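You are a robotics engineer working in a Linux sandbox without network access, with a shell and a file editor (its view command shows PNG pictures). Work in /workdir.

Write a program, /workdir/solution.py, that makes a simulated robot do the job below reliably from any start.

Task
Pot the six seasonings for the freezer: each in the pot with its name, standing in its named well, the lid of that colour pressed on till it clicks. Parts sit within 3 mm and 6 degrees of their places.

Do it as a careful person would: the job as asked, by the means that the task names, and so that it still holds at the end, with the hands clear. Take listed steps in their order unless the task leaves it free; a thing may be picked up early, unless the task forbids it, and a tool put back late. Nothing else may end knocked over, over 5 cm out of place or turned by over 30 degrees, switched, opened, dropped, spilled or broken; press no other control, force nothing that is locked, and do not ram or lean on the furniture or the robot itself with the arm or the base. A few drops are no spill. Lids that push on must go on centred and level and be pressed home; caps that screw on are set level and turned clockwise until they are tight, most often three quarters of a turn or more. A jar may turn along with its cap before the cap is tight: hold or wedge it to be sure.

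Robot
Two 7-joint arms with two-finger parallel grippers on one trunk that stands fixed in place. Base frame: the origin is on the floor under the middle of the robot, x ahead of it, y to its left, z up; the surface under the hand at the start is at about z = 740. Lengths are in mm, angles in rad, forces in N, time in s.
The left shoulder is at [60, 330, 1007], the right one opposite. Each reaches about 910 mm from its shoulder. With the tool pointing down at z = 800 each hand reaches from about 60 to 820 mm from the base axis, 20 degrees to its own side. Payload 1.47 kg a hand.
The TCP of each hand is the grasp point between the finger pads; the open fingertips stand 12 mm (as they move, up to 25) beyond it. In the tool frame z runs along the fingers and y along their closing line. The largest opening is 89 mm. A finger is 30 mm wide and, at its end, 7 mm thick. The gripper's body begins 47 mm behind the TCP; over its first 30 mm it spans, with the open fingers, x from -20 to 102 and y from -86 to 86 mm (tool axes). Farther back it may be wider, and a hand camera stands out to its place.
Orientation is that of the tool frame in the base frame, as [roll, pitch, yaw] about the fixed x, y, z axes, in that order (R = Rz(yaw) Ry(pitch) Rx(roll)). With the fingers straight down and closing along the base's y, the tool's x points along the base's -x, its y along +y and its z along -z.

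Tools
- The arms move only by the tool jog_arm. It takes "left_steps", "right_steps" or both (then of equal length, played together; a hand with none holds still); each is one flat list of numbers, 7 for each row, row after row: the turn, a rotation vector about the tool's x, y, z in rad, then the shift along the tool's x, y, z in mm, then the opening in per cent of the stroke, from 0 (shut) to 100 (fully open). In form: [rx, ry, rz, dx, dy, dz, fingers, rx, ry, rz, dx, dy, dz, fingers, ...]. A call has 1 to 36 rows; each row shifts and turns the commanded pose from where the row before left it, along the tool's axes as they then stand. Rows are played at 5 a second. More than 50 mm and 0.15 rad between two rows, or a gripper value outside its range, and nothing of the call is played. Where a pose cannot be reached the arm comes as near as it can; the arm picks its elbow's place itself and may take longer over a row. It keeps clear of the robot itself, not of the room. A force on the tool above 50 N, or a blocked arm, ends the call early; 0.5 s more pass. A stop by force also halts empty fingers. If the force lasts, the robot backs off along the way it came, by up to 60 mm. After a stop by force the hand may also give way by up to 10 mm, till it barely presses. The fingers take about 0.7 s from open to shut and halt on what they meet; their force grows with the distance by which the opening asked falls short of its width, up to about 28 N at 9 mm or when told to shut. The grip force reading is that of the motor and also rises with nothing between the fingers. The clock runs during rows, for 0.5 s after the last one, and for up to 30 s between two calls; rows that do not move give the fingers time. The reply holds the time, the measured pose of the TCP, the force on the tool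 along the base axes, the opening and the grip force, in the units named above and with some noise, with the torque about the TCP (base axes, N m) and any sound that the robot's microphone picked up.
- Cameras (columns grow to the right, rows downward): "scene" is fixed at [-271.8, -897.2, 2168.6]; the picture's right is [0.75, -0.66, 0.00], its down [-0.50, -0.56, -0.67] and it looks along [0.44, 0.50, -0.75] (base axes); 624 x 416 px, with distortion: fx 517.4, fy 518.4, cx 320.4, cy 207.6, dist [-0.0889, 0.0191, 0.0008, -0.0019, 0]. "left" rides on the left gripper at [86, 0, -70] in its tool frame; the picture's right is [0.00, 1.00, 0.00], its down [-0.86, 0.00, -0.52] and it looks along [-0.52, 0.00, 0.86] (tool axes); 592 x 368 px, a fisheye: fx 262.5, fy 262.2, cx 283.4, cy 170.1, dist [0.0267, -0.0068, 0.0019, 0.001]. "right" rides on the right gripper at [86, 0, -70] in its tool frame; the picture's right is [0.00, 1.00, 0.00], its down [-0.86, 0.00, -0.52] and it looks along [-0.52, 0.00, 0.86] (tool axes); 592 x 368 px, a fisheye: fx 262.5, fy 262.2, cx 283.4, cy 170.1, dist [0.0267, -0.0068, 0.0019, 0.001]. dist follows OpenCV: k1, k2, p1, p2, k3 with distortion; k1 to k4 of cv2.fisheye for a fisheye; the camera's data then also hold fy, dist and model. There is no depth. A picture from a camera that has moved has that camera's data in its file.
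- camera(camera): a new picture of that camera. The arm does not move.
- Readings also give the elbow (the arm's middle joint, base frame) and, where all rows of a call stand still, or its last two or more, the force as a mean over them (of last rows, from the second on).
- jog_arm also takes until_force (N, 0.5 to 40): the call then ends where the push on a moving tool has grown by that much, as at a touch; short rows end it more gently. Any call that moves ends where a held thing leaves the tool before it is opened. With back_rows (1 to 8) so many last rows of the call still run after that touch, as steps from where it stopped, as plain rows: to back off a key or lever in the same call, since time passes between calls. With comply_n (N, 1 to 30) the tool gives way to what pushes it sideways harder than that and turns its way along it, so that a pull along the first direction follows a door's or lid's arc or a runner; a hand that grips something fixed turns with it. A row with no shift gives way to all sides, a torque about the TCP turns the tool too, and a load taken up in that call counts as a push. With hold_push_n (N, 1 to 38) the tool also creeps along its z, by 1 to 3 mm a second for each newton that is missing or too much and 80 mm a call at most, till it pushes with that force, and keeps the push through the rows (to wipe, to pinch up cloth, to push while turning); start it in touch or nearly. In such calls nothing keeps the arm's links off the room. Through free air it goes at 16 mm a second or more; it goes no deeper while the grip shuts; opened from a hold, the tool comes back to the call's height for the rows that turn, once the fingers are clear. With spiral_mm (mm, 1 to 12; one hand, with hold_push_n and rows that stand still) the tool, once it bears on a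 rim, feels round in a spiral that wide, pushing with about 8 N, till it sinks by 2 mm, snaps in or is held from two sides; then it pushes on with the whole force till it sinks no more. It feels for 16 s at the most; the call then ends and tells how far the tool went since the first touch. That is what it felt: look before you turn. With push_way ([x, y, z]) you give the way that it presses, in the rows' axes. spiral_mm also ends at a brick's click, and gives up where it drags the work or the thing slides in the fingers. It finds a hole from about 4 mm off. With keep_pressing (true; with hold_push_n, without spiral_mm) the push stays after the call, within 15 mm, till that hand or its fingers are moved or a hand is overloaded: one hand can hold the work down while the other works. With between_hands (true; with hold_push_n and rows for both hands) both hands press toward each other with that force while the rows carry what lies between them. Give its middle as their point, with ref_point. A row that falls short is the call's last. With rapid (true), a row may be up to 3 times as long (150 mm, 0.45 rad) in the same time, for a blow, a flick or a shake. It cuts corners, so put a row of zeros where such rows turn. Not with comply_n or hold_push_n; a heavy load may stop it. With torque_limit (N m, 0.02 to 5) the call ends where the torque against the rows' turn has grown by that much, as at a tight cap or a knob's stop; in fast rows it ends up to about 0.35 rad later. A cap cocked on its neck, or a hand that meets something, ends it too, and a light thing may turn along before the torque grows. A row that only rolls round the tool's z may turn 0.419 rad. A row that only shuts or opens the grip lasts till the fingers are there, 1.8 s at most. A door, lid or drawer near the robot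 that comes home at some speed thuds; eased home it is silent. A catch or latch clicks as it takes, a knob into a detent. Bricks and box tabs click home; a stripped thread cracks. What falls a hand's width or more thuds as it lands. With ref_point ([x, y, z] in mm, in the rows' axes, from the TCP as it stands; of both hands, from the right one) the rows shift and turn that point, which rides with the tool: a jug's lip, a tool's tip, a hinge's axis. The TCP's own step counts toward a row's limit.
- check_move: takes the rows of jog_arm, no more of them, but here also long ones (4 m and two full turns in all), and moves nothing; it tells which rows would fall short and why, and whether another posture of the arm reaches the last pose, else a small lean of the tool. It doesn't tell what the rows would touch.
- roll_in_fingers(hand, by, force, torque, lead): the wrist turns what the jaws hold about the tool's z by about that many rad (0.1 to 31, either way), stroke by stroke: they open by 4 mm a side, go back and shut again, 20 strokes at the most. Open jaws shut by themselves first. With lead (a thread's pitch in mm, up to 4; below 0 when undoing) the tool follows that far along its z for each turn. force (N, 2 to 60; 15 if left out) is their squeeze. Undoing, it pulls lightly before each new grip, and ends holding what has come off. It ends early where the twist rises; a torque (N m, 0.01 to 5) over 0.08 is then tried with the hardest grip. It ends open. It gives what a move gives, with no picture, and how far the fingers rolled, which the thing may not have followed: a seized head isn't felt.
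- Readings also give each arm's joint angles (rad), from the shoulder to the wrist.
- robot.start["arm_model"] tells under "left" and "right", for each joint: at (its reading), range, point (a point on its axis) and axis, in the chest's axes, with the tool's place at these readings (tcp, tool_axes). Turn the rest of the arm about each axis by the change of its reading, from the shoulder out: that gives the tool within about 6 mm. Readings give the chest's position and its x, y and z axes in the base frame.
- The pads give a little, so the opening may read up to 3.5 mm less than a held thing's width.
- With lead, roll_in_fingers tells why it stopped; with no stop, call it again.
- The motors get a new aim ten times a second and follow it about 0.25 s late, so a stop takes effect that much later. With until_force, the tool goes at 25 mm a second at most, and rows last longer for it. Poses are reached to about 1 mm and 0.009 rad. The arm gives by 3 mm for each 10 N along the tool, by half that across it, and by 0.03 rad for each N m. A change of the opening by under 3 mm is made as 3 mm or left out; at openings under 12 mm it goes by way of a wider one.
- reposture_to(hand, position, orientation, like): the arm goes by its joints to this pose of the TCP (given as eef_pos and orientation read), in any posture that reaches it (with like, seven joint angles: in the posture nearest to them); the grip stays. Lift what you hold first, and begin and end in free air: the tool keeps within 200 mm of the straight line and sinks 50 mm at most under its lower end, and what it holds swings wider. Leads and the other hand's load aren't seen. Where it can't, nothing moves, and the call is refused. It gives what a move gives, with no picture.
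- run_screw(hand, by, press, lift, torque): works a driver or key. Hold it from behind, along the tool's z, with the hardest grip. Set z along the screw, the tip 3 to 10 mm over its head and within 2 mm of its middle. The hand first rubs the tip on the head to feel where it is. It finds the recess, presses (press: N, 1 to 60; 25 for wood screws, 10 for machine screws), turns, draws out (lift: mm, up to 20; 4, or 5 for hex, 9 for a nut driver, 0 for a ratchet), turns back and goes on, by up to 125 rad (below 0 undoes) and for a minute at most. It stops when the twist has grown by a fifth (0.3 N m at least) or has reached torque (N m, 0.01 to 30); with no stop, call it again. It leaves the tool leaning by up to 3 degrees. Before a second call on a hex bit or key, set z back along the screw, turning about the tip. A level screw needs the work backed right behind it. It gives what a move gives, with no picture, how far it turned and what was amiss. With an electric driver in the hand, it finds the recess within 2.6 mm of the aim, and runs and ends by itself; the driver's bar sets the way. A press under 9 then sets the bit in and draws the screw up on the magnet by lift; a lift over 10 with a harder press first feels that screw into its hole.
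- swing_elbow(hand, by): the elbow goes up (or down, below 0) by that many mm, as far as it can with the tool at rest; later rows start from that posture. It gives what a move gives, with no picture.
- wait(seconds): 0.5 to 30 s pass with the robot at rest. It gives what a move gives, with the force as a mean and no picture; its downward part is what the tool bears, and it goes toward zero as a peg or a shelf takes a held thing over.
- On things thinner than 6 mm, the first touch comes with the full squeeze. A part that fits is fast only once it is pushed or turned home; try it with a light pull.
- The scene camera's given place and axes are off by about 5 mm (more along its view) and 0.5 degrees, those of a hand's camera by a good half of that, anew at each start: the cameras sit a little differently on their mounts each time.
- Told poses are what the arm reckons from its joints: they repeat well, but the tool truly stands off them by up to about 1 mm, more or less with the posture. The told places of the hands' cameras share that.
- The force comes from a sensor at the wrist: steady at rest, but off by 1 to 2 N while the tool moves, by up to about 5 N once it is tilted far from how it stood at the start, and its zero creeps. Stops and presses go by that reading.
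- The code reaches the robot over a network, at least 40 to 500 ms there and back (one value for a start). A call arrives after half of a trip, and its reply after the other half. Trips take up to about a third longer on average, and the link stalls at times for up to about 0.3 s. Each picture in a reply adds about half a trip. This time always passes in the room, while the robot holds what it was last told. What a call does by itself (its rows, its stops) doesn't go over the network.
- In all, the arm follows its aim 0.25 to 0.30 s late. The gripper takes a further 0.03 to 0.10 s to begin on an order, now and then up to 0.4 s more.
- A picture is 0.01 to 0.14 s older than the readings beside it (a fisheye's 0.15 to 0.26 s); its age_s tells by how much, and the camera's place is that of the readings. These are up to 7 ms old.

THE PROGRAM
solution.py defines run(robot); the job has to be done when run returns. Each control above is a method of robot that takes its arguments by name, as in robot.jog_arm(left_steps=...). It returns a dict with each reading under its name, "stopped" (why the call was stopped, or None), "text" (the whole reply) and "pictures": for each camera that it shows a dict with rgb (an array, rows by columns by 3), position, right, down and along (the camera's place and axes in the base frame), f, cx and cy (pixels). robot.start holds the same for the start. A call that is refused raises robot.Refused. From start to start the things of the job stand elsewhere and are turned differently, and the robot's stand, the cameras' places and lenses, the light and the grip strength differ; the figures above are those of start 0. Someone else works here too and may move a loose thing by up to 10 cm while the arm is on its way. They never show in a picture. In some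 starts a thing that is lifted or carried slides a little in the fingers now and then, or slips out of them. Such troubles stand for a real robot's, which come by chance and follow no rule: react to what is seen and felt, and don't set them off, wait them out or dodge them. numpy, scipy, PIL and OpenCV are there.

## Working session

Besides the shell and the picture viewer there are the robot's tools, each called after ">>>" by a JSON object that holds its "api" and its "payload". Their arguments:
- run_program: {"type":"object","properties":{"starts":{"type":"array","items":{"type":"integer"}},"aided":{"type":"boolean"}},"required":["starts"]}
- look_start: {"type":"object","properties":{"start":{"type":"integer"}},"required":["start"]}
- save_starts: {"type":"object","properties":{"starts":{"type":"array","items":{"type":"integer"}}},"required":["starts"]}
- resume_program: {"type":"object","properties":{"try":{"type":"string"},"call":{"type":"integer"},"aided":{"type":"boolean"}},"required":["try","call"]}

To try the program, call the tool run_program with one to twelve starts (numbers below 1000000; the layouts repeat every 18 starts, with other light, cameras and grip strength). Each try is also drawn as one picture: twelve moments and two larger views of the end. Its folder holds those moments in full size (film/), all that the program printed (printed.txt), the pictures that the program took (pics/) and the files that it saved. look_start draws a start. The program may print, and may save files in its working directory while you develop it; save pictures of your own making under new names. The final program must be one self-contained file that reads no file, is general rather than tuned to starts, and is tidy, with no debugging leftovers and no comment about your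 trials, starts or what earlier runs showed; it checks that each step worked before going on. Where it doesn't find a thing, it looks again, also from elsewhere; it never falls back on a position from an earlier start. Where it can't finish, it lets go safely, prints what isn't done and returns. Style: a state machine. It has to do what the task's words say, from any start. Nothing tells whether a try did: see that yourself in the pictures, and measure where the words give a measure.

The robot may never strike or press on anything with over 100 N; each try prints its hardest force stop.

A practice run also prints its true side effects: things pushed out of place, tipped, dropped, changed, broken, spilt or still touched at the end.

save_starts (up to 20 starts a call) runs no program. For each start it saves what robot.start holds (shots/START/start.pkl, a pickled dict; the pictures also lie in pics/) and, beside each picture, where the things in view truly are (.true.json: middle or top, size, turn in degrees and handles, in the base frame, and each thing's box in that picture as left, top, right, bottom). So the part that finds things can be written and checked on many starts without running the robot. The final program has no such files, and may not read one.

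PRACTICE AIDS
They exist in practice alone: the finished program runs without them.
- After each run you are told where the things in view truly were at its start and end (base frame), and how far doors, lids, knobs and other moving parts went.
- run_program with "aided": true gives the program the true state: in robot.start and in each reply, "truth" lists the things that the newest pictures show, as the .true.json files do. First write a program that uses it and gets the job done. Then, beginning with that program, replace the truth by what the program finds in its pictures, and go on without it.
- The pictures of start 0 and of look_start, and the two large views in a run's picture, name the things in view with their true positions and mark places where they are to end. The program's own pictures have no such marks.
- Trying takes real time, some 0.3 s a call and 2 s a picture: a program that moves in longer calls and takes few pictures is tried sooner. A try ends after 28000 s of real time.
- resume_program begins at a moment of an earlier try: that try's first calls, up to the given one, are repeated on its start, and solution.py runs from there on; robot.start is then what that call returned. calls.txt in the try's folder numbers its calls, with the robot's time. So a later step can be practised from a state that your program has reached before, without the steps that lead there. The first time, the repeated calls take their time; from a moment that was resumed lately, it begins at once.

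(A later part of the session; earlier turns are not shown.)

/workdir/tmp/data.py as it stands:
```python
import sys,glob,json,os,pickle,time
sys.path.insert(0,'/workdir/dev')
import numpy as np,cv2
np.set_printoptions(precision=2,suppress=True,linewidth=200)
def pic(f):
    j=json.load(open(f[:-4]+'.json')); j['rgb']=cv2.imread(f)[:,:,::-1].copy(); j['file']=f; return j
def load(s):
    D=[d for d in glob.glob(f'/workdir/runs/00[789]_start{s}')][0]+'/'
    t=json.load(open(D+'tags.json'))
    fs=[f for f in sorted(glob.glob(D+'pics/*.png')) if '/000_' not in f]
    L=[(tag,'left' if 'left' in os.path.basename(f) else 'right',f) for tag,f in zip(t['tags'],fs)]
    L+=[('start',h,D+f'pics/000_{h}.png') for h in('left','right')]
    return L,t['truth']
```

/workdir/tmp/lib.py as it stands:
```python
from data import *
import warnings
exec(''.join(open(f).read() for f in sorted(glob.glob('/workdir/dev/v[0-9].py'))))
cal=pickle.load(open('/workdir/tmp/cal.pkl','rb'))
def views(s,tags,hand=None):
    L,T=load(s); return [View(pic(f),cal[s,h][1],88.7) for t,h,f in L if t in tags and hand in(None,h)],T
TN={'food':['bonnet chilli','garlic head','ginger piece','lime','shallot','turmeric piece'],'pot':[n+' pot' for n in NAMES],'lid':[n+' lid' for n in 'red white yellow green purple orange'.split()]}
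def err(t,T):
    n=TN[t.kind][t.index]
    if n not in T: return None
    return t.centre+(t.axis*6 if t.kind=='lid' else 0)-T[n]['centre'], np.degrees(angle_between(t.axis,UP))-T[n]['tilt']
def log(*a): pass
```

```bash
cd /workdir && cat dev/v3.py dev/v4.py
```

```text
# ---------------------------------------------------------------- the scene

class Scene:
    """Where the rack, board, card and loose things are, and which parts are in their places."""

    def __init__(self, rack, board, card):
        self.rack, self.board, self.card = rack, board, card
        self.loose, self.placed = {}, set()

    def goal(self, kind, index):
        return Thing(kind, index, well_places(self.rack)[index] + UP * (SEATS[kind] - PLATE), UP)

    def things(self, but=()):
        return [thing for thing in [*self.loose.values(), *(self.goal(*key) for key in self.placed)] if thing.key not in but]

    def ground(self, points, margin):
        """The height of the table, board or rack under points, with their edges moved out by a margin."""
        on_board = (np.abs(self.board.to_own(points)[..., :2]) < BOARD_HALF + margin).all(axis=-1)
        on_rack = (np.abs(self.rack.to_own(points)[..., :2] - RACK_MIDDLE) < RACK_HALF + margin).all(axis=-1)
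        return np.select([on_rack, on_board], [PLATE, BOARD], TABLE)

    def card_points(self, step, margin):
        """Points of the card's face, as rows from the bottom up."""
        if not self.card:
            return np.zeros((0, 0, 3))
        face = grid(np.array([CARD_HEIGHT / 2, 0, 0]), CARD_HEIGHT / 2, CARD_HALF + margin, step)
        return self.card.to_base(face @ turn([0, CARD_LEAN - np.pi / 2, 0]).T + [-5, 0, TABLE])

    def obstacles(self, but):
        wells = ring_points(WELL_RINGS[:1], well_places(self.rack), np.tile(UP, (len(NAMES), 1)), 20)
        parts = [thing.hull() for thing in self.things(but)] + [wells, self.card_points(15, 8)]
        return np.concatenate([part.reshape(-1, 3) for part in parts])

    def gaps(self, poses, width, but=()):
        """How near the gripper comes to anything that stands on the ground, at each pose."""
        points = self.obstacles(but)
        points = points[((points > poses.pos.min(axis=0) - 220) & (points < poses.pos.max(axis=0) + 220)).all(axis=1)]
        local = np.moveaxis((points - poses.pos[:, None]) @ poses.rot, -1, 0).astype(np.float32, order='C')
        local[1] = np.abs(local[1])
        gaps = np.full(len(poses.pos), 99.0)
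        for low, high in np.concatenate([finger_boxes(width)[::2], BODY_BOXES]).astype(np.float32)[..., None, None]:
            beyond = np.maximum(low - local, local - high)
            apart = np.sqrt(np.square(np.maximum(beyond, 0)).sum(axis=0)) + np.minimum(beyond.max(axis=0), 0)
            gaps = np.minimum(gaps, apart.min(axis=1, initial=99))
        return gaps

    def headroom(self, poses, *widths):
        """How far the gripper's lowest part stays over the ground, at each pose."""
        points = poses.to_base(corners(np.concatenate([*map(finger_boxes, widths), BODY_BOXES])).reshape(-1, 3))
        return (points[..., 2] - self.ground(points, 3)).min(axis=-1)

    def free_spots(self, key):
        """Places on the board with room to set something down, and that room."""
        spots = self.board.to_base(grid(UP * BOARD, *(BOARD_HALF - 45), 30)).reshape(-1, 3)
        spots = spots[self.ground(spots, 45) == BOARD]
        return spots, length((spots[:, None] - self.obstacles([key]))[..., :2]).min(axis=1)

    def spots(self, near=None, within=np.inf):
        """Places beside the rack and before the card where a thing may lie."""
        spots = self.board.to_base(grid(UP * BOARD, *(BOARD_HALF + 90), SPOT_STEP)).reshape(-1, 3)
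        keep = self.ground(spots, 0) < PLATE
        if self.card:
            own = self.card.to_own(spots)
            keep &= (own[:, 0] < -8) | (np.abs(own[:, 1]) > CARD_HALF + 30)
        return spots[keep if near is None else keep & (length((spots - near)[:, :2]) < within)]

    def fixtures(self):
        """The rack and the card as clouds of points, in pieces that are nearly straight in a picture."""
        rack = [self.rack.to_base(grid(np.array([*RACK_MIDDLE, height]), *RACK_HALF, 15)) for height in (BOARD, PLATE)]
        card = self.card_points(47, 25)[:5]
        return [np.array(rack)] + [card[:, column:column + 2] for column in range(card.shape[1] - 1)]

    def identify(self, views, spots, wanted):
        """Note where the pictures show wanted things at the spots, clear of the known ones.

        What is plainly seen is taken first and covered up, so that its edges can't pass for more.
        """
        spots = busy_spots(views, spots)
        for least, any_way in ((0.5, False), (0.3, True)):
            for kind, index in [('lid', 0), ('pot', 0)] + [('food', index) for index in (0, 3, 4, 5, 1, 2)]:
                missing = [key for key in wanted if key not in self.loose and key[0] == kind and (kind != 'food' or key[1] == index)]
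                if not missing:
                    continue
                for other in self.loose.values():
                    spots = spots[length((spots - other.centre)[:, :2]) > (14 if other.kind == 'food' else 30)]
                opaque = [other.hull(1.5) for other in self.things() if other.kind != 'pot' or kind == 'pot']
                covered = [view.without([*self.fixtures(), *opaque]) for view in views]
                found = [self.weighed(thing, views) for thing in detect(kind, index, covered, spots, 2 + 2 * len(missing), any_way)]
                for thing in sorted(found, key=lambda thing: -thing.quality):
                    if thing.quality > least and thing.key in missing and thing.key not in self.loose:
                        if not any(clashes(thing, other) for other in self.things()):
                            self.loose[thing.key] = thing

    def weighed(self, thing, views):
        """The thing with its nearest views, and with less credit if it would be sunk in the ground."""
        sunk = self.ground(thing.centre, -30) - (thing.centre[2] - thing.shape.depth(thing.axis))
        views = sorted((view for view in views if view.shows(thing.centre)), key=lambda view: length(view.pos - thing.centre))
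        return replace(thing, quality=thing.quality - 0.04 * max(sunk - 4, 0), views=tuple(views[:4]))


# ---------------------------------------------------------------- grasps and set-downs

@dataclass
class Plan:
    """A pose for a hand to take or leave a thing at; final where that is the thing's own place."""
    cost: float
    hand: 'Hand'
    pose: Pose
    final: bool = False


def cheapest(plans):
    return min(plans, key=lambda plan: plan.cost)


def width_of(thing):
    return {'pot': 55.0, 'lid': 20.0, 'food': 2 * FOOD_RADII[thing.index][0]}[thing.kind]


def pitches_of(kind):
    return np.radians(sorted({sign * pitch for pitch in PITCHES[kind] for sign in (1, -1)}))


def grip_on(thing, pitch, aside=0.0):
    """The thing in the tool frame as it is best held: a pot under its rim, a lid by its knob."""
    axis, tips = np.array([np.sin(pitch), 0, -np.cos(pitch)]), UP * finger_reach(width_of(thing))
    centres = {'pot': -5 * UP - 25 * axis, 'lid': tips - (2.5 + 15 * abs(axis[0])) * axis, 'food': tips - 7 * UP}
    return replace(thing, centre=centres[thing.kind] + [aside, 0, 0], axis=axis)


def poses_for(held, centre, axis):
    """The tool's poses, all round, that put a held thing at a place with its axis along another."""
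    rots = swing(UP, axis) @ turn(np.radians(np.arange(0, 360, 15))[:, None] * UP) @ DOWNWARD @ swing(held.axis, -UP)
    return Pose(centre - rots @ held.centre, rots)


def best_of(scene, hand, poses, width, but, extra=0.0, final=False):
    """The plan with the pose that strains the arm least and leaves most room round the gripper."""
    costs = hand.strain(poses) + extra
    if np.isfinite(costs).any():
        gaps = np.minimum(scene.gaps(poses, width, but), scene.headroom(poses, width) + 10)
        costs = costs + np.square(np.maximum(12 - gaps, 0) / 3)
    return Plan(costs.min(), hand, poses.one(costs.argmin()), final)


def plan_placing(scene, hand, held, goal):
    """The pose that puts a held thing in its place; for a seasoning, just over its pot's rim."""
    width, own = width_of(held) + 15, [held.key, ('pot', held.index)]
    if held.kind != 'food':
        too_steep = angle_between(held.axis, -UP) > DIRECT_PITCH[held.kind]
        return best_of(scene, hand, poses_for(held, goal.centre, UP), width, own, np.inf if too_steep else 0, True)
    plans = []
    for pitch in pitches_of('food'):
        poses = poses_for(replace(held, axis=grip_on(held, pitch).axis), goal.centre, UP)
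        tips = poses.to_base(corners(finger_boxes(width_of(held) - 8)).reshape(-1, 3))[..., 2].min(axis=1)
        plans.append(best_of(scene, hand, poses.shifted(UP * (RIM + 3 - tips[:, None])), width, own, 0, True))
    return cheapest(plans)


def plan_resting(scene, hands, hand, held):
    """The pose that stands a held thing on the board, where a hand can take it on from."""
    spots, room = scene.free_spots(held.key)
    pitch = np.arctan2(held.axis[0], -held.axis[2])
    spare = max(abs(pitch) - MOST_LEAN, 0)
    leaning = replace(held, axis=grip_on(held, pitch - np.sign(pitch) * spare).axis) if spare else held
    rise = UP * held.shape.depth([0, 0, np.cos(spare)])
    goal = scene.goal(*held.key).centre
    onward = np.min([other.stretch(spots + 40 * UP) + other.stretch(goal + 25 * UP) for other in hands], axis=0)
    costs = np.minimum(onward, 30) + np.square(np.maximum(70 - room, 0) / 10) + length(spots - goal) / 200
    costs += np.square(spare / 0.2) + (np.inf if spare > 0.6 else 0)
    likeliest = np.argsort(costs + np.minimum(hand.stretch(spots + 40 * UP), 30))[:4]
    return cheapest(best_of(scene, hand, poses_for(leaning, spots[number] + rise, UP), width_of(held) + 15, [held.key], costs[number] + 10)
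                    for number in likeliest)


def plan_set_down(scene, hands, hand, held):
    """Straight to the thing's place if that goes well, else by way of the board."""
    direct = plan_placing(scene, hand, held, scene.goal(*held.key))
    if direct.cost < 12 or held.kind == 'food' and np.isfinite(direct.cost):
        return direct
    return cheapest([direct, plan_resting(scene, hands, hand, held)])


def plan_grasp(scene, hands, thing):
    """The hand and pose to take a thing with, given what it will take to set it down."""
    plans, opening = [], width_of(thing) + 19
    for pitch, aside in itertools.product(pitches_of(thing.kind), (0, -8, 8) if thing.kind == 'food' else (0,)):
        held = grip_on(thing, pitch, aside)
        poses = poses_for(held, thing.centre, thing.axis)
        short = np.maximum(2.5 - scene.headroom(poses, opening, width_of(thing) - 6), 0)
        poses = poses.backed(short / np.maximum(-poses.way[:, 2], 0.5))
        extra = np.square(short / 2) + np.square(pitch / (0.1 if thing.kind == 'lid' else 0.7)) + abs(aside) / 2
        plans += [(best_of(scene, hand, poses, opening, [thing.key], extra), held) for hand in hands]
    best = Plan(np.inf, hands[0], hands[0].aim)
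    for plan, held in sorted(plans, key=lambda pair: pair[0].cost):
        if plan.cost < best.cost:
            onward = plan_set_down(scene, hands, plan.hand, held)
            best = cheapest([best, replace(plan, cost=plan.cost + onward.cost, final=onward.final)])
    return best


# ---------------------------------------------------------------- the arms

class Hindered(Exception):
    """A step did not go as planned."""


class Hand:
    """One arm with its gripper and camera. Twist is the tool's turn against the arm's heading."""

    def __init__(self, robot, name):
        self.robot, self.name, self.side = robot, name, 1 if name == 'left' else -1
        self.shoulder = np.array([60.0, 330.0 * self.side, 1007.0])
        self.reading, self.opening, self.mount = robot.start, STROKE, np.zeros(6)
        self.aim = self.measured
        self.clicked = False
        self.shunned = []

    @property
    def measured(self):
        angles = self.reading[self.name + '_orientation']
        return Pose(np.array(self.reading[self.name + '_eef_pos'], float), Rotation.from_euler('xyz', angles).as_matrix())

    @property
    def width(self):
        return float(self.reading[self.name + '_width'])

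    @property
    def elbow_out(self):
        return abs(self.reading[self.name + '_joint angles'][2]) > 0.9

    @property
    def rest(self):
        return self.pose(np.array([370.0, 480.0 * self.side, 1000.0]), 0.7)

    def heading(self, pos):
        return np.arctan2(pos[..., 1] - self.shoulder[1], pos[..., 0] - self.shoulder[0])

    def twist(self, pose):
        level = swing(pose.way, -UP) @ pose.rot
        yaw = np.arctan2(-level[..., 1, 0], -level[..., 0, 0])
        return (self.side * (yaw - self.heading(pose.pos)) + 0.1) % (2 * np.pi) - 0.1

    def pose(self, pos, twist, way=-UP):
        return Pose(pos, swing(-UP, way) @ turn(UP * (self.heading(pos) + self.side * twist)) @ DOWNWARD)

    def stretch(self, pos, way=-UP):
        """The cost of having the wrist far out, or close to either shoulder; infinite out of reach."""
        outward = (pos - self.shoulder) * [1, 1, 0]
        wrist = pos - 247 * way - 76 * unit(outward - way * (outward * way).sum(axis=-1, keepdims=True)) - self.shoulder
        near = np.minimum(length(wrist), length((wrist + [0, 2 * self.shoulder[1], 0])[..., :2]) - 30)
        far = length(wrist + UP * np.maximum(CARRY - pos[..., 2:], 0))
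        costs = np.square(np.maximum(far - 570, 0) / 25) + np.square(np.maximum(260 - near, 0) / 40)
        return np.where((far < 626) & (near > 180), costs, np.inf)

    def strain(self, poses):
        """The cost of poses to this arm: stretch, lean, turn of the wrist, and nearness to failed ones."""
        twist, lean = self.twist(poses), angle_between(poses.way, -UP)
        costs = self.stretch(poses.pos, poses.way) + np.square(lean / 0.4) + 0.25 * np.abs(twist - self.twist(self.aim))
        costs += 2 * np.maximum(np.abs(twist - 3.1) - 2.3, 0)
        for failed in self.shunned:
            alike = np.einsum('...ij,ij', poses.rot, failed.rot) > 2.7
            costs += 15 * (alike & (length(poses.pos - failed.pos) < 40))
        return np.where((np.abs(twist - 3.1) < 2.7) & (lean < MOST_LEAN + 0.1), costs, np.inf)

    def trace(self, goals, step=45.0, bend=0.145, start=None):
        """The poses of a way through goals, at most a step and a bend apart, with a pause at each goal."""
        poses = [start or self.aim]
        for goal in goals:
            ends = [np.array([*pose.pos, self.twist(pose), *pose.way]) for pose in (poses[-1], goal)]
            count = max(length(goal.pos - poses[-1].pos) / step, 1)
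            while True:
                leg = [self.pose(row[:3], row[3], unit(row[4:])) for row in np.linspace(*ends, int(np.ceil(count)) + 1)]
                most = max(Rotation.from_matrix(a.rot.T @ b.rot).magnitude() for a, b in zip(leg, leg[1:]))
                if most <= bend:
                    break
                count = max(np.ceil(count) + 1, np.ceil(count) * most / bend)
            poses += [*leg[1:], goal]
        return poses[1:]

    def rows(self, poses):
        rows = [[*Rotation.from_matrix(a.rot.T @ b.rot).as_rotvec(), *((b.pos - a.pos) @ a.rot), 100 * self.opening / STROKE]
                for a, b in zip([self.aim, *poses], poses)]
        return {self.name + '_steps': np.ravel(rows).tolist()}

    def play(self, poses, **how):
        """Jog through poses. Tells whether the arm was stopped on the way."""
        for start in range(0, len(poses), 36):
            self.reading = self.robot.jog_arm(**self.rows(poses[start:start + 36]), **how)
            self.aim = poses[start:start + 36][-1]
            self.clicked |= any(line.startswith('heard') and ('snap' in line or 'click' in line) for line in self.reading['text'].splitlines())
            log('   jog', self.name, len(poses), how, self.aim.pos, 'err', self.measured.pos - self.aim.pos, 'F', self.reading[self.name + '_contact_force'], 'w', self.width, 't', self.reading['t'], extra(self.reading))  #DEV
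            turned = Rotation.from_matrix(self.aim.rot.T @ self.measured.rot).magnitude() > 0.015
            if turned or how or self.reading['stopped'] or length(self.aim.pos - self.measured.pos) > 1.0:
                self.aim = Pose(self.measured.pos, self.measured.rot if turned else self.aim.rot)
            if self.reading['stopped']:
                return True
        return False

    def reaches(self, goals):
        poses = self.trace(goals, 90.0, 0.4)
        log('   check', self.name, self.reading[self.name + '_joint angles'], self.robot.check_move(**self.rows(poses))['text'][:300]) if 'every row' not in self.robot.check_move(**self.rows(poses))['text'] else None  #DEV
        return 'every row' in self.robot.check_move(**self.rows(poses))['text']

    def move(self, *goals):
        """Go through free air, and end at the last goal."""
        for attempt in range(2):
            if self.play(self.trace(goals[-1:] if attempt else goals)):
                raise Hindered('the arm was stopped')
            miss = length(self.measured.pos - goals[-1].pos)
            if miss < 2.5:
                return
            if miss > 40:
                break
        raise Hindered('the arm fell short')

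    def feel(self, goal, gently=8.0):
        """Go straight toward a goal till the tool touches something. Tells whether it did."""
        share = max(1 - gently / length(goal.pos - self.aim.pos), 0)
        near = Pose(self.aim.pos + share * (goal.pos - self.aim.pos), goal.rot)
        return self.play(self.trace([near], 15.0)[:-1] + self.trace([goal], 2.5, start=near), until_force=5)

    def press(self, force):
        self.play([self.aim] * 4, hold_push_n=force, push_way=(-UP @ self.aim.rot).tolist())

    def grip(self, opening):
        self.opening = min(opening, STROKE)
        self.play([self.aim] * 2)

    def reposture(self, goal):
        """Go by the joints into the plain posture, elbow up, that reaches a pose."""
        like = [-self.side * self.heading(goal.pos), 0.3, 0, 1.7, 0, 1.2, self.twist(goal) - np.pi]
        self.reading = self.robot.reposture_to(hand=self.name, position=goal.pos.tolist(), like=np.array(like).tolist(),
                                               orientation=Rotation.from_matrix(goal.rot).as_euler('xyz').tolist())
        self.aim = goal
        log('   reposture', self.name, goal.pos, 'err', self.measured.pos - goal.pos, self.reading[self.name + '_joint angles'], extra(self.reading))  #DEV
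        if self.reading['stopped'] or length(self.measured.pos - goal.pos) > 5:
            self.aim = self.measured
            raise Hindered('the arm did not change its posture')

    def picture(self):
        reply = self.robot.camera(camera=self.name)
        note_truth(reply)  #DEV
        return reply['pictures'][self.name]

    def look(self):
        return View(self.picture(), self.mount, self.width)

    def viewpoint(self, pos, yaw):
        """A pose with the fingers down, as near to a place and a turn as the arm comfortably goes."""
        outward = (pos - self.shoulder) * [1, 1, 0]
        far = np.sqrt(615 ** 2 - (pos[2] + 247 - self.shoulder[2]) ** 2) + 76
        pos = pos + outward * (np.clip(length(outward), 270, far) / length(outward) - 1)
        return self.pose(pos, np.clip(yaw - self.side * self.heading(pos), 0.4, 5.7))
```

```bash
cd /workdir && cat dev/v5.py dev/devlog.py; cat tmp/ed.py tmp/lg.sh tmp/rl.py; ls tmp runs
```

```text
# ---------------------------------------------------------------- the job

RACK_VIEWS = [(-20, 0, 900, 0), (0, 20, 880, 1.57), (20, 0, 900, 3.0)]
BOARD_VIEWS = [(-25, 170, 920, 1.57), (95, 380, 920, 1.57), (-135, 420, 920, 0.3),
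               (-135, 230, 920, 0), (95, 330, 920, 0), (135, 90, 920, 0)]
LEVEL_PLAY = np.diag([1.0, 1.0, 0, 0, 0, 0])[:2]


class Job:
    """The state machine: each state does one step, checks it, and returns the next state."""

    def __init__(self, robot):
        self.robot = robot
        self.hands = [Hand(robot, 'left'), Hand(robot, 'right')]
        self.hand = self.hands[0]
        self.rack = self.scene = self.key = self.held = self.plan = self.last_seen = None
        self.setbacks = Counter()

    def run(self):
        state = self.prepare
        while state:
            log(state.__name__, self.key and name_of(*self.key))  #DEV
            try:
                state = state()
            except (Hindered, self.robot.Refused) as trouble:
                self.setbacks[self.key] += 1
                print(f'{name_of(*self.key) if self.key else "looking round"}: {trouble}')
                log('!!', trouble)  #DEV
                state = self.recover if sum(self.setbacks.values()) < 8 * MOST_SETBACKS else self.finish

    # ---- ways of getting about

    def use(self, hand):
        """Make a hand the working one, with the other out of its way."""
        if hand is not self.hand:
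            self.travel(self.hand.rest)
            self.hand = hand

    def route(self, goal):
        """Goals for the lowest way to a pose that passes clear over everything."""
        hand = self.hand
        if length(goal.pos - hand.aim.pos) < 25 and abs(hand.twist(goal) - hand.twist(hand.aim)) < 0.3:
            return [goal]
        for height in CARRY + np.arange(0, 121, 30):
            goals = [hand.aim.at_least(height), goal.at_least(height)]
            if not self.scene or self.scene.gaps(stacked(hand.trace(goals[1:], start=goals[0])), hand.width).min() > 12:
                break
        return goals[int(hand.aim.pos[2] >= height):] + [goal] * int(goal.pos[2] < height)

    def travel(self, goal, then=None):
        """Take the working hand to a pose, in a posture from which it can go on to another."""
        hand, onward = self.hand, [then] if then else []
        if (hand.elbow_out and length(goal.pos - hand.aim.pos) > 60) or not hand.reaches(self.route(goal) + onward):
            hand.move(hand.aim.at_least(HIGH))
            hand.reposture(hand.aim)
            if not hand.reaches(self.route(goal) + onward):
                hand.shunned.append(then or goal)
                hand.reposture(goal.at_least(HIGH))
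                if not hand.reaches([goal, *onward]):
                    raise Hindered('out of reach')
                hand.shunned.pop()
        hand.move(*self.route(goal))

    def pictures(self, centre, places, shift=0):
        """Pictures from places (ahead, outward, height, turn) round a centre; the shift varies them."""
        hand, pictures = self.hand, []
        for ahead, outward, height, yaw in places:
            pos = np.array([centre[0] + ahead, centre[1] + hand.side * outward, height]) + 25 * circle(3)[shift % 3] * (shift > 0)
            try:
                self.travel(hand.viewpoint(pos, yaw + 0.5 * (shift % 3)))
                pictures.append(hand.picture())
            except (Hindered, self.robot.Refused):
                hand.move(hand.aim.at_least(HIGH))
        return pictures

    def views(self, centre, places, shift=0):
        return [View(picture, self.hand.mount, self.hand.width) for picture in self.pictures(centre, places, shift)]

    def views_round(self, centre):
        """Views of a place from three sides, by the hand that is nearest to it."""
        self.use(min(self.hands, key=lambda hand: length(hand.shoulder - centre) - 120 * (hand is self.hand)))
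        self.hand.grip(STROKE)
        own = self.scene.board.to_own(centre)
        centre = self.scene.board.to_base(np.array([min(own[0], BOARD_HALF[0] - 30), *own[1:]]))
        return self.views(centre, [(-45, 0, 930, 0.3), (10, -35, 920, 1.9), (30, 25, 930, 3.7)], self.setbacks[self.key])

    def follow_rack(self, views):
        """Fit the rack anew. Tells whether it is still about where it was."""
        rack, _, fit = fit_rack(self.scene.rack, views, self.scene.placed, MOUNT_SPREAD / 100)
        log('   rack', np.array([rack.x, rack.y, np.degrees(rack.yaw)]), round(fit, 2))  #DEV
        if fit > 0.3:
            self.scene.rack = rack
        return fit > 0.3

    # ---- states: finding things

    def prepare(self):
        """Clear both arms off the board and find the rack."""
        views = [View(self.robot.start['pictures'][hand.name], hand.mount, hand.width) for hand in self.hands]
        for hand in self.hands:
            hand.reposture(hand.rest)
        if self.setbacks[None]:
            views = self.views([470, 0], [(-60, 120, 980, 0), (0, 0, 980, 1.5), (-60, -120, 980, 0)], self.setbacks[None])
        self.rack = search_rack(views, (480, 0), 260, 320)
        if not self.rack:
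            raise Hindered('the rack is not in sight')
        return self.survey

    def survey(self):
        """Calibrate each camera on the rack, then find the board, the card and all the parts."""
        views, centre = [], [self.rack.x, self.rack.y]
        for hand in self.hands:
            self.use(hand)
            pictures = self.pictures(centre, RACK_VIEWS + BOARD_VIEWS, self.setbacks[None])
            plain = (View(picture, np.zeros(6), hand.width) for picture in pictures)
            plain = [view for view in plain if view.shows(well_places(self.rack), 330).sum() >= 3]
            self.rack, hand.mount, fit = fit_rack(self.rack, plain, (), MOUNT_SPREAD)
            log('   mount', hand.mount * [1, 1, 1, 1e3, 1e3, 1e3], fit, self.rack)  #DEV
            if fit < 0.5:
                raise Hindered('the rack does not fit the pictures')
            views += [View(picture, hand.mount, hand.width) for picture in pictures]
        board = find_board(views, self.rack)
        self.scene = Scene(right_way_round(self.rack, views), board, find_card(views, board))
        self.scene.identify(views, self.scene.spots(), PARTS)
        log('   scene', self.scene.rack, board, self.scene.card); [log('   ', show(thing)) for thing in self.scene.loose.values()]  #DEV
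        return self.choose

    def search_near(self):
        """Look for the part round the place where it was last seen or held."""
        self.scene.loose.pop(self.key, None)
        views = self.views_round(self.last_seen)
        self.scene.identify(views, self.scene.spots(self.last_seen, 200), [self.key])
        log('   found', self.key in self.scene.loose and show(self.scene.loose[self.key]))  #DEV
        return self.approach if self.key in self.scene.loose else self.search_all

    def search_all(self):
        """Look over the whole board afresh for all the parts that are not yet in their places."""
        scene, views = self.scene, []
        for hand in sorted(self.hands, key=lambda hand: hand is not self.hand):
            self.use(hand)
            hand.grip(STROKE)
            views += self.views([scene.rack.x, scene.rack.y], RACK_VIEWS[::2] + BOARD_VIEWS, self.setbacks[self.key] + 1)
        before, scene.loose = scene.loose, {}
        scene.identify(views, scene.spots(), [key for key in PARTS if key not in scene.placed])
        [log('   ', show(thing)) for thing in self.scene.loose.values()]  #DEV
        scene.loose.update({key: thing for key, thing in before.items() if key not in scene.loose
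                            and not any(clashes(thing, other) for other in scene.things())})
        if self.key not in scene.loose:
            self.setbacks[self.key] += 1
            self.last_seen = None
            raise Hindered('not found')
        return self.choose

    # ---- states: picking up

    def choose(self):
        """Pots first, then seasonings, then lids; of those that are due, the easiest."""
        scene, self.last_seen = self.scene, None
        for number, kind in enumerate(KINDS):
            due = [(kind, index) for index in range(len(NAMES)) if (kind, index) not in scene.placed
                   and all((earlier, index) in scene.placed for earlier in KINDS[:number])
                   and self.setbacks[kind, index] < MOST_SETBACKS]
            if due:
                self.key = min(due, key=lambda key: plan_grasp(scene, self.hands, scene.loose[key]).cost if key in scene.loose else -1)
                return self.approach if self.key in scene.loose else self.search_all
        self.key = None
        return self.inspect

    def stand_off(self):
        """Plan the grasp, and bring that hand's open fingers to a little way before it."""
        thing = self.scene.loose[self.key]
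        self.plan = plan_grasp(self.scene, self.hands, thing)
        log('   plan', self.plan.hand.name, round(self.plan.cost, 1), self.plan.final, self.plan.pose.pos, self.plan.pose.way, round(self.plan.hand.twist(self.plan.pose), 2))  #DEV
        if not np.isfinite(self.plan.cost):
            raise Hindered('no hand can reach it')
        self.use(self.plan.hand)
        self.hand.opening = width_of(thing) + 19
        self.travel(self.plan.pose.backed(STAND_OFF), self.plan.pose)

    def approach(self):
        """Go up to the part and see from close by whether it is still there."""
        thing = self.scene.loose[self.key]
        self.last_seen = thing.centre
        self.stand_off()
        view = self.hand.look()
        centre, axis, fit = thing.shape.fit([view], thing.centre, thing.axis)
        seen = recognise(thing, [view, view, *thing.views])
        log('   alone', show(replace(thing, centre=centre, axis=axis, quality=fit)), 'joint', show(seen))  #DEV
        if fit < 0.25 or length((centre - seen.centre)[:2]) > 6 or seen.key != thing.key:
            raise Hindered('it is no longer where it was seen')
        self.scene.loose[self.key] = replace(seen, views=thing.views)
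        return self.grasp

    def grasp(self):
        """Reach in, shut the fingers, and check by their width that they hold the part."""
        self.stand_off()
        hand, thing, pose = self.hand, self.scene.loose[self.key], self.plan.pose
        if hand.feel(pose):
            if length(hand.aim.pos - pose.pos) > 5:
                hand.shunned.append(pose)
                raise Hindered('the fingers met something')
            hand.move(hand.aim.backed(2.0))
        hand.grip(0)
        if not -(13 if thing.kind == 'food' else 5) < hand.width - width_of(thing) < (8 if thing.kind == 'food' else 4):
            hand.grip(max(width_of(thing) + 19, hand.width + 10))
            raise Hindered('the fingers did not shut on it')
        held = self.scene.loose.pop(self.key).in_tool(hand.measured)
        self.held = replace(held, centre=held.centre * [1, 0, 1], axis=unit(held.axis * [1, 0, 1]))
        return self.carry

    # ---- states: putting down

    def check_hold(self):
        if self.hand.width < 0.45 * width_of(self.held):
            raise Hindered('it slipped out of the fingers')

    def carry(self):
        """Lift the part and bring it over its place, or over a free spot of the board."""
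        self.plan = plan_set_down(self.scene, self.hands, self.hand, self.held)
        if self.setbacks[self.key] >= MOST_SETBACKS:
            self.plan = plan_resting(self.scene, self.hands, self.hand, self.held)
        log('   plan', round(self.plan.cost, 1), self.plan.final, self.plan.pose.pos, self.plan.pose.way, round(self.hand.twist(self.plan.pose), 2))  #DEV
        if not np.isfinite(self.plan.cost):
            raise Hindered('there is no place to set it down')
        self.travel(self.plan.pose.at_least(CARRY), self.plan.pose)
        self.check_hold()
        return self.align

    def see_hold(self, view):
        """The held part as it now sits in the fingers, which leave it free to slide and pitch only."""
        guess, (x, y, z) = self.held.in_base(view.tool), view.tool.rot.T
        if guess.kind == 'food':
            play = [[*(0.4 * y), 0, 0, 0], [*(2.5 * unit(np.cross(y, guess.centre - view.pos))), 0, 0, 0]]
        else:
            play = [[*(0.4 * y), 0, 0, 0], [*(2.5 * x), 0, 0, 0], [*(2.5 * z), 0, 0, 0], [0, 0, 0, *(0.08 * np.cross(y, guess.axis))]]
        seen = recognise(guess, [view], play=play, blurs=(5,) * 4 + (2.5,) * 5 + guess.shape.blurs, count=40)
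        log('   held', self.held.centre, self.held.axis, '->', seen.in_tool(view.tool).centre, seen.in_tool(view.tool).axis, show(seen), guess.shape.misfit([view], seen.centre, seen.axis).round(0))  #DEV
        return replace(seen, index=guess.index).in_tool(view.tool) if seen.quality > 0.15 else self.held

    def align(self):
        """See how the part now sits in the fingers and where its place is, and line the two up."""
        hand, scene, pose = self.hand, self.scene, self.plan.pose
        view = hand.look()
        held = self.held = self.see_hold(view)
        if not self.plan.final or angle_between(held.axis, -UP) > DIRECT_PITCH[held.kind] + 0.05:
            self.plan = plan_resting(scene, self.hands, hand, held)
        else:
            view = view.without([held.in_base(view.tool).hull(2)])
            if not self.follow_rack([view]):
                raise Hindered('the rack is not where it was')
            target = scene.goal(*self.key).centre
            if held.kind == 'lid':
                pot = scene.goal('pot', held.index)
                target = target + POT.fit([view], pot.centre, UP, 0.5 * LEVEL_PLAY, count=40)[0] - pot.centre
                log('   pot off', target - scene.goal(*self.key).centre, show(replace(pot, centre=target - 27 * UP)))  #DEV
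            rot = pose.rot if held.kind == 'food' else swing(pose.rot @ held.axis, UP) @ pose.rot
            pos = target - rot @ held.centre
            self.plan.pose = Pose(np.array([*pos[:2], pose.pos[2]]) if held.kind == 'food' else pos, rot)
        self.travel(self.plan.pose.at_least(CARRY - 5), self.plan.pose)
        return self.lower

    def lower(self):
        """Lower the part till it bears on its seat, and check by the height that it is the seat."""
        hand, pose, kind = self.hand, self.plan.pose, self.held.kind
        hand.clicked = False
        hanging = kind == 'food' and self.plan.final
        touched = hand.feel(pose.shifted(-UP * (0 if hanging else 7)), 5 if hanging else 16)
        self.check_hold()
        high = hand.aim.pos[2] - pose.pos[2]
        log('   touched', touched, 'high', round(high, 1))  #DEV
        if touched and self.plan.final and high > 4.5:
            raise Hindered('it came down on an edge')
        return self.press if kind == 'lid' and self.plan.final else self.release

    def press(self):
        """Press the lid straight down till it clicks."""
        for force in (28, 33, 38):
            self.hand.press(force)
            if self.hand.clicked:
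                return self.release
        raise Hindered('the lid did not click')

    def release(self):
        """Open the fingers and lift them clear."""
        hand, thing = self.hand, self.held.in_base(self.hand.measured)
        hand.grip(hand.width + 15)
        self.held, self.last_seen = None, thing.centre
        hand.move(hand.aim.at_least(CARRY))
        if self.plan.final:
            return self.verify
        self.setbacks[self.key] += 1
        self.scene.loose[self.key] = replace(thing, centre=np.array([*thing.centre[:2], BOARD + thing.shape.depth(UP)]), axis=UP, views=())
        return self.approach if self.setbacks[self.key] < MOST_SETBACKS else self.choose

    def verify(self):
        """See that the part is in its place."""
        goal = self.scene.goal(*self.key)
        if goal.kind == 'food':
            self.hand.opening = STROKE
            self.hand.move(self.hand.aim.shifted(-30 * self.hand.aim.rot[:, 0] * [1, 1, 0]))
        view = self.hand.look()
        centre, axis, fit = goal.shape.fit([view], goal.centre, UP)
        log('   verify', show(replace(goal, centre=centre, axis=axis, quality=fit)), centre - goal.centre, goal.shape.misfit([view], centre, axis).round(0))  #DEV
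        self.scene.placed.add(self.key)
        return self.choose

    # ---- states: mending and ending

    def recover(self):
        """Lift the hand clear, then go on from whatever is still known."""
        hand = self.hand
        if self.held and hand.width < 0.45 * width_of(self.held):
            self.last_seen, self.held = self.held.in_base(hand.measured).centre, None
        if hand.aim.pos[2] < CARRY - 10:
            hand.move(hand.aim.at_least(CARRY))
        if self.held:
            return self.carry if self.setbacks[self.key] < MOST_SETBACKS + 3 else self.finish
        if not self.scene:
            return self.prepare if self.setbacks[None] < 4 else self.finish
        return self.search_near if self.last_seen is not None and self.setbacks[self.key] < MOST_SETBACKS else self.choose

    def inspect(self):
        """A last look at the rack: whatever is not as it should be is done again."""
        return self.finish

    def finish(self):
        """Let go of anything held where it is supported, clear the hands, and report."""
        for hand in sorted(self.hands, key=lambda hand: hand is not self.hand):
            self.hand = hand
            try:
                if self.held:
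                    hand.feel(hand.aim.shifted(UP * (TABLE - hand.aim.pos[2])))
                    hand.grip(hand.width + 15)
                    self.held = None
                self.travel(hand.rest)
            except (Hindered, self.robot.Refused) as trouble:
                print(f'the {hand.name} hand could not go to rest: {trouble}')
        left = [name_of(*key) for key in PARTS if not self.scene or key not in self.scene.placed]
        print('Not in place: ' + ', '.join(left) if left else 'All six seasonings are potted, in their wells, with their lids on.')


def run(robot):
    Job(robot).run()


# dev
import time
np.set_printoptions(precision=2, suppress=True, linewidth=250)
TRUTH = {}
TN = {'food': ['bonnet chilli', 'garlic head', 'ginger piece', 'lime', 'shallot', 'turmeric piece'], 'pot': [n + ' pot' for n in NAMES], 'lid': [n + ' lid' for n in 'red white yellow green purple orange'.split()]}
NPIC = [0]
def log(*a):
    with open('log.txt', 'a') as f: f.write(' '.join(map(str, a)) + '\n')
def extra(r):
    return [l[:160] for l in r['text'].split('\n') if not l.startswith(('left', 'right', 'chest', 't:'))]
def note_truth(r):
    for t in r.get('truth', []): TRUTH[t['name']] = t
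    NPIC[0] += 1; log('   PIC', NPIC[0], 'cpu', round(time.process_time()))
def show(t):
    s = f'{name_of(*t.key)} {t.centre.round(1)} tilt {np.degrees(angle_between(t.axis, UP)):.0f} q {t.quality:.2f}'
    T = TRUTH.get(TN[t.kind][t.index])
    if T: s += f" <err {(t.centre + (t.axis * 6 if t.kind == 'lid' else 0) - T['centre']).round(1)} tilt {T['tilt']}>"
    return s
class F:
    def __init__(s,n): s.p=f'/workdir/dev/v{n}.py'; s.s=open(s.p).read()
    def rep(s,a,b):
        assert s.s.count(a)==1,(s.s.count(a),a); s.s=s.s.replace(a,b); open(s.p,'w').write(s.s); return s
    def between(s,a,b,new):
        assert s.s.count(a)==1,(s.s.count(a),a); i=s.s.index(a); j=s.s.index(b,i+len(a)); s.s=s.s[:i]+new+s.s[j:]; open(s.p,'w').write(s.s); return s
# lg.sh run startpattern nlines [filter]
f=/workdir/runs/$1/log.txt; n=$(grep -n "$2" $f | head -1 | cut -d: -f1); tail -n +$n $f | grep -vE "${4:-xxxx}" | sed -E "s/'push_way.*\}//; s/\[\"stopped in row.*changed by.*/STOP/; s/\{'until_force': 5\}/UF/; s/ +/ /g" | cut -c1-230 | head -$3
from lib import *
import re
class Run:
    def __init__(s,name):
        s.d=f'/workdir/runs/{name}/'; s.log=open(s.d+'log.txt').read().split('\n')
        s.files=[f for f in sorted(glob.glob(s.d+'pics/*.png'),key=lambda f:int(os.path.basename(f).split('_')[0])) if '/000_' not in f]
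        m=[np.array(re.search(r'\[(.*?)\]',l).group(1).split(),float)/[1,1,1,1e3,1e3,1e3] for l in s.log if l.startswith('   mount')]
        s.mount={'left':m[-2],'right':m[-1]}
    def view(s,n,width):
        f=s.files[n-1]; p=pic(f); return View(p,s.mount['left' if 'left' in os.path.basename(f) else 'right'],width)
def overlay(v,curves,centre,half=70,k=4,cols=((255,0,0),(0,255,255),(0,0,0),(255,255,255))):
    c=v.project(centre[None])[0]; x0,y0=int(c.real)-half,int(c.imag)-half
    im=cv2.copyMakeBorder(v.lens['rgb'][:,:,::-1],200,200,200,200,cv2.BORDER_CONSTANT)[y0+200:y0+200+2*half,x0+200:x0+200+2*half]
    im=cv2.resize(im,None,fx=k,fy=k,interpolation=cv2.INTER_CUBIC)
    for i,P in enumerate(curves):
        for q in v.project(P.reshape(-1,3)): cv2.circle(im,(int((q.real-x0+.5)*k),int((q.imag-y0+.5)*k)),1,cols[i%len(cols)],-1)
    return im
def sheet(ims,cols,out='/workdir/tmp/a.png'):
    ims=list(ims)
    while len(ims)%cols: ims.append(np.zeros_like(ims[0]))
    cv2.imwrite(out,np.vstack([np.hstack(ims[i:i+cols]) for i in range(0,len(ims),cols)]))
runs:
002_start0
003_start0
004_start0
005_start0
006_start0
007_start0
007_start1
007_start2
008_start10
008_start3
008_start4
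008_start5
008_start6
008_start7
008_start8
008_start9
009_start11
009_start12
009_start13
009_start14
009_start15
009_start16
009_start17
010_start0
011_start0
011_start10
011_start4
011_start7

tmp:
a.png
b.png
band.pkl
both.sh
c.png
cal.pkl
cal0.npy
cam.py
cols.pkl
crop.py
data.py
ed.py
exp_base.py
fit0.py
found0.pkl
found1.pkl
geo.py
geo2.py
lg.sh
lib.py
m0.png
m1.png
m2.png
mo.py
mont.py
o0.txt
o1.txt
poses0.pkl
poses1.pkl
pots0.pkl
rl.py
t_all.py
t_band.py
t_busy.py
t_card.py
t_col.py
t_col2.py
t_dbg.py
t_edge.py
t_gin.py
t_ortho.py
t_pal.py
t_plan.py
t_pot.py
t_rack.py
t_x.py
truth.py
up.py
v1_old.py
v2_old.py
v_left.png
v_right.png
v_scene.png
```

```bash
cd /workdir && for s in 0 4 7 10; do echo == $s; grep -E "held|touched|!!" runs/011_start$s/log.txt | grep -vE "lid|^xx" | grep -A1 -E "pot|!!" | cut -c1-250 | head -30; done
```

```text
== 0
   held [ 0.67  0.   20.74] [ 0.  0. -1.] -> [-0.75  0.1  23.27] [ 0.01  0.   -1.  ] chilli pot [536.  133.  867.3] tilt 1 q 0.45 <err [-0.   1.  -0.7] tilt 1> [  0. 118.  50. 137. 110.  11.]
   touched True high -1.2
   held [-0.01  0.   20.66] [-0.  0. -1.] -> [ 0.22 -0.23 21.07] [-0. -0. -1.] ginger pot [540.4 -42.1 870.1] tilt 1 q 0.38 <err [0.4 0.9 0.1] tilt 1> [ 44.  45.   0.  47. 141.  16.]
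   touched True high -0.7
   held [ 0.32  0.   20.83] [ 0. -0. -1.] -> [-5.89  0.34 27.49] [ 0.08 -0.   -1.  ] shallot pot [449.4  45.4 863.3] tilt 5 q 0.29 <err [ 5.4  2.4 -5.7] tilt 2> [46. 63. 56. 55.  5. 52.]
   touched True high 7.3
!! it came down on an edge
   held [-5.89  0.34 27.49] [ 0.08 -0.   -1.  ] -> [-5.65  0.26 27.41] [ 0.08 -0.   -1.  ] shallot pot [443.6  43.5 863.4] tilt 0 q 0.24 <err [ 4.6  1.5 -5.6] tilt 6> [52. 65. 60. 59.  7. 56.]
   touched True high 7.1
!! it came down on an edge
   held [-5.65  0.26 27.41] [ 0.08 -0.   -1.  ] -> [-5.79  0.26 27.54] [ 0.08 -0.   -1.  ] shallot pot [444.3  43.  863. ] tilt 0 q 0.24 <err [ 5.3  2.  -6. ] tilt 6> [53. 66. 61. 60.  8. 57.]
   touched True high 7.1
!! it came down on an edge
   held [-5.79  0.26 27.54] [ 0.08 -0.   -1.  ] -> [-5.76  0.27 27.49] [ 0.08 -0.   -1.  ] shallot pot [444.2  44.  862.8] tilt 0 q 0.23 <err [ 5.2  2.  -6.2] tilt 6> [57. 72. 65. 64.  8. 61.]
   touched True high 7.0
!! it came down on an edge
   held [-5.76  0.27 27.49] [ 0.08 -0.   -1.  ] -> [-5.44  0.14 27.22] [ 0.08 -0.   -1.  ] shallot pot [443.5  43.6 863. ] tilt 0 q 0.24 <err [ 4.5  1.6 -6. ] tilt 6> [44. 57. 52. 50.  7. 49.]
   touched True high 7.4
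!! it came down on an edge
   held [-5.44  0.14 27.22] [ 0.08 -0.   -1.  ] -> [-5.45  0.14 27.22] [ 0.08 -0.   -1.  ] shallot pot [443.2  42.5 863. ] tilt 0 q 0.24 <err [ 5.2  1.5 -6. ] tilt 6> [51. 65. 59. 58.  7. 56.]
   touched True high 7.6
!! it came down on an edge
   held [-5.45  0.14 27.22] [ 0.08 -0.   -1.  ] -> [-5.42  0.12 27.2 ] [ 0.08  0.   -1.  ] shallot pot [443.8  43.5 863.5] tilt 0 q 0.24 <err [ 4.8  1.5 -5.5] tilt 6> [50. 63. 58. 56.  7. 54.]
   touched True high 7.6
!! it came down on an edge
   held [-5.42  0.12 27.2 ] [ 0.08  0.   -1.  ] -> [-0.76  0.82 22.37] [ 0. -0. -1.] shallot pot [471.  227.1 868.7] tilt 4 q 0.39 <err [ 0.   1.1 -0.3] tilt 6> [64. 60. 70. 76.  6. 64.]
   touched True high -0.9
   held [-0.16 -0.   20.36] [ 0. -0. -1.] -> [-0.59  0.61 22.21] [ 0.01  0.   -1.  ] turmeric pot [446.7 -44.3 868.5] tilt 0 q 0.44 <err [ 0.7  1.7 -0.5] tilt 2> [ 13. 118.  27. 146. 199.   0.]
   touched True high -1.0
   held [ 0.06  0.   20.93] [-0.  0. -1.] -> [-0.46  0.09 22.24] [ 0.01  0.   -1.  ] lime pot [441.2 131.9 867.2] tilt 0 q 0.43 <err [ 0.2  0.9 -0.8] tilt 1> [94. 57. 37.  1. 93. 70.]
== 4
   held [ 0.11 -0.   21.28] [ 0.  0. -1.] -> [-0.56 -0.7  23.28] [ 0. -0. -1.] turmeric pot [ 399.2 -161.   867.3] tilt 0 q 0.40 <err [ 2.2 -1.  -1.7] tilt 1> [ 18. 185.  44. 214. 290.   4.]
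   touched True high -1.9
   held [ 0.73 -0.   20.3 ] [ 0.  0. -1.] -> [-0.4  -0.96 22.46] [ 0.02  0.   -1.  ] chilli pot [492.1  15.4 869.5] tilt 1 q 0.42 <err [ 2.1 -0.6 -0.5] tilt 1> [  0. 137.  60. 155. 117.  14.]
   touched True high -1.4
   held [-0.63 -0.   20.43] [-0.  0. -1.] -> [-1.1  -0.9  23.28] [ 0.  0. -1.] lime pot [396.2  14.1 868.4] tilt 1 q 0.45 <err [ 2.2  0.1 -1.6] tilt 1> [105.  71.  39.   0. 107.  77.]
   touched True high -1.6
   held [ 0.23  0.   20.1 ] [-0.  0. -1.] -> [-1.34 -0.55 22.53] [-0.01 -0.   -1.  ] shallot pot [399.3 -73.3 869. ] tilt 1 q 0.39 <err [ 2.3  0.7 -1. ] tilt 2> [66. 90. 82. 86.  5. 73.]
   touched True high -1.8
   held [-0.35 -0.   20.42] [ 0.  0. -1.] -> [-3.03 -0.59 22.24] [-0.01 -0.   -1.  ] garlic pot [492.2 -69.5 869.1] tilt 1 q 0.42 <err [ 1.2  1.5 -0.9] tilt 3> [34.  0. 28. 26. 28. 32.]
   touched True high -2.1
   held [-10.75  -0.    17.71] [ 0.43  0.   -0.9 ] -> [-12.5   -0.36  19.48] [ 0.44  0.   -0.9 ] chilli pot [ 493.5 -159.8  868.5] tilt 1 q -2.06 <err [   4.5 -175.8   75.5] tilt 0> [99. 99. 99. 99. 99. 99.]
   touched True high 0.6
--
!! the fingers did not shut on it
   touched True high 1.8
== 7
   held [ 0.03 -0.   20.09] [ 0. -0. -1.] -> [-1.64  0.97 22.06] [ 0.03 -0.   -1.  ] garlic pot [565.1  -0.6 868.6] tilt 1 q 0.40 <err [ 0.1  0.4 -0.4] tilt 0> [36.  0. 28. 25. 30. 33.]
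   touched True high -0.7
   held [-0.57 -0.   21.02] [-0. -0. -1.] -> [-2.48  0.89 21.95] [ 0.01 -0.   -1.  ] chilli pot [560.8  88.  868.6] tilt 0 q 0.42 <err [-0.2  1.  -1.4] tilt 1> [  2.  84.  41. 100.  66.  12.]
   touched True high -1.4
   held [ 0.22 -0.   20.72] [ 0.  0. -1.] -> [-0.75  0.87 23.21] [ 0.01 -0.   -1.  ] shallot pot [468.5  -5.6 867.3] tilt 0 q 0.35 <err [-1.5  0.4 -0.7] tilt 1> [62. 59. 69. 75.  4. 62.]
   touched True high -1.4
   held [-0.53  0.   21.4 ] [ 0. -0. -1.] -> [-2.03  0.87 23.86] [ 0.02 -0.   -1.  ] turmeric pot [472.8 -93.6 865.9] tilt 0 q 0.41 <err [-1.2  1.4 -1.1] tilt 1> [ 22. 158.  33. 187. 268.   1.]
   touched True high 9.0
!! it came down on an edge
   held [-2.03  0.87 23.86] [ 0.02 -0.   -1.  ] -> [-2.66  0.91 24.41] [ 0.02 -0.   -1.  ] turmeric pot [472.8 -94.3 865.7] tilt 0 q 0.40 <err [-1.2  1.7 -2.3] tilt 2> [ 22. 157.  33. 187. 268.   1.]
   touched True high 8.5
!! it came down on an edge
   held [-2.66  0.91 24.41] [ 0.02 -0.   -1.  ] -> [-2.6   0.9  24.35] [ 0.02 -0.   -1.  ] turmeric pot [473.5 -95.  866.4] tilt 0 q 0.40 <err [-1.5  2.  -1.6] tilt 2> [ 23. 172.  36. 202. 289.   2.]
   touched True high 8.8
!! it came down on an edge
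   held [-2.6   0.9  24.35] [ 0.02 -0.   -1.  ] -> [-2.61  0.91 24.36] [ 0.02 -0.   -1.  ] turmeric pot [472.2 -94.8 865.6] tilt 0 q 0.41 <err [-1.8  1.2 -2.4] tilt 2> [ 23. 166.  34. 196. 280.   1.]
   touched True high 9.6
!! it came down on an edge
   held [-2.61  0.91 24.36] [ 0.02 -0.   -1.  ] -> [-2.64  0.91 24.38] [ 0.02 -0.   -1.  ] turmeric pot [473.5 -95.2 866.3] tilt 0 q 0.39 <err [-1.5  1.8 -1.7] tilt 2> [ 22. 164.  34. 194. 277.   1.]
   touched True high 9.2
!! it came down on an edge
   held [-2.64  0.91 24.38] [ 0.02 -0.   -1.  ] -> [-2.58  0.93 24.35] [ 0.02 -0.   -1.  ] turmeric pot [472.8 -94.2 866.3] tilt 0 q 0.40 <err [-1.2  1.8 -1.7] tilt 2> [ 22. 157.  32. 186. 267.   1.]
   touched True high 9.1
!! it came down on an edge
   held [-2.58  0.93 24.35] [ 0.02 -0.   -1.  ] -> [-2.59  0.86 24.33] [ 0.02  0.   -1.  ] turmeric pot [474.1 -95.  866.1] tilt 0 q 0.39 <err [-0.9  2.  -1.9] tilt 2> [ 22. 159.  33. 189. 271.   1.]
   touched True high 8.0
!! it came down on an edge
   held [-2.59  0.86 24.33] [ 0.02  0.   -1.  ] -> [-1.6   1.09 23.41] [ 0.02  0.   -1.  ] turmeric pot [589.5 182.4 867.7] tilt 0 q 0.42 <err [-1.5  0.4 -1.3] tilt 2> [ 26. 197.  41. 226. 325.   3.]
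   touched True high -1.2
   held [-5.36  0.   20.51] [ 0.21 -0.   -0.98] -> [-6.3   0.71 22.65] [ 0.23 -0.   -0.97] ginger pot [566.4 -89.9 867.2] tilt 1 q 0.49 <err [-1.6  0.1 -0.8] tilt 1> [ 65.  75.   0.  69. 209.  24.]
== 10
   held [ 0.51  0.   21.04] [ 0. -0. -1.] -> [-0.73  0.73 22.5 ] [ 0.01 -0.   -1.  ] lime pot [497.2 180.5 867.6] tilt 0 q 0.44 <err [ 0.2  1.5 -1.4] tilt 1> [119.  89.  46.   1. 116.  83.]
   touched True high -1.4
   held [ 0.01 -0.   20.51] [-0.  0. -1.] -> [ 0.17 -0.57 11.55] [ 0.23  0.   -0.97] garlic pot [496.7   4.6 879.6] tilt 13 q 0.00 <err [   3.7 -531.4  106.6] tilt 26> [52.  5. 45. 38. 33. 49.]
   touched False high -6.7
   held [-0.51  0.   21.02] [-0. -0. -1.] -> [-1.78  0.55 22.82] [-0.  0. -1.] chilli pot [592.5 181.3 867.7] tilt 0 q 0.44 <err [ 0.5  1.3 -1.3] tilt 1> [  0. 112.  49. 122.  97.  13.]
   touched True high -1.3
   held [ 0.39  0.   21.17] [-0.  0. -1.] -> [-1.    0.76 23.57] [-0.  0. -1.] shallot pot [498.2  94.1 867.3] tilt 0 q 0.22 <err [ 0.2  1.1 -0.7] tilt 2> [82. 82. 89. 95.  9. 83.]
   touched True high -1.4
   held [ 4.76 -0.   19.83] [-0.21  0.   -0.98] -> [ 2.72  0.26 22.51] [-0.2  -0.   -0.98] garlic pot [592.8  93.5 867.3] tilt 0 q 0.32 <err [ 0.8  1.5 -0.7] tilt 1> [34.  0. 29. 27. 22. 33.]
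   touched True high -1.2
   held [ 5.94  0.   20.21] [-0.21 -0.   -0.98] -> [ 5.45  0.8  21.54] [-0.2  -0.   -0.98] ginger pot [589.5   4.6 866.9] tilt 0 q 0.36 <err [-0.5  1.6 -1.1] tilt 1> [107. 119.   2.  94. 305.  44.]
   touched True high -1.2
```

```bash
cd /workdir && cat tmp/lib.py; cat runs/011_start0/printed.txt | head -30; ls runs/011_start0; ls runs/011_start0/pics | head -5; cat runs/011_start0/pics/$(ls runs/011_start0/pics | grep json | sed -n 30p)
```

```text
from data import *
import warnings
exec(''.join(open(f).read() for f in sorted(glob.glob('/workdir/dev/v[0-9].py'))))
cal=pickle.load(open('/workdir/tmp/cal.pkl','rb'))
def views(s,tags,hand=None):
    L,T=load(s); return [View(pic(f),cal[s,h][1],88.7) for t,h,f in L if t in tags and hand in(None,h)],T
TN={'food':['bonnet chilli','garlic head','ginger piece','lime','shallot','turmeric piece'],'pot':[n+' pot' for n in NAMES],'lid':[n+' lid' for n in 'red white yellow green purple orange'.split()]}
def err(t,T):
    n=TN[t.kind][t.index]
    if n not in T: return None
    return t.centre+(t.axis*6 if t.kind=='lid' else 0)-T[n]['centre'], np.degrees(angle_between(t.axis,UP))-T[n]['tilt']
def log(*a): pass
shallot pot: it came down on an edge
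shallot pot: it came down on an edge
shallot pot: it came down on an edge
shallot pot: it came down on an edge
shallot pot: it came down on an edge
shallot pot: it came down on an edge
shallot pot: it came down on an edge
Not in place: shallot pot, shallot, shallot lid
calls.txt
film
film.png
log.txt
pics
printed.txt
solution.py
000_left.json
000_left.png
000_right.json
000_right.png
000_scene.json
{"position": [363.3, 21.5, 968.0], "right": [-0.2598, 0.9656, 0.001], "down": [0.8651, 0.2323, 0.4447], "along": [0.4292, 0.1164, -0.8957], "f": 262.5, "cx": 283.4, "cy": 170.1, "fy": 262.2, "dist": [0.0267, -0.0068, 0.0019, 0.001], "model": "fisheye", "age_s": 0.228}
```

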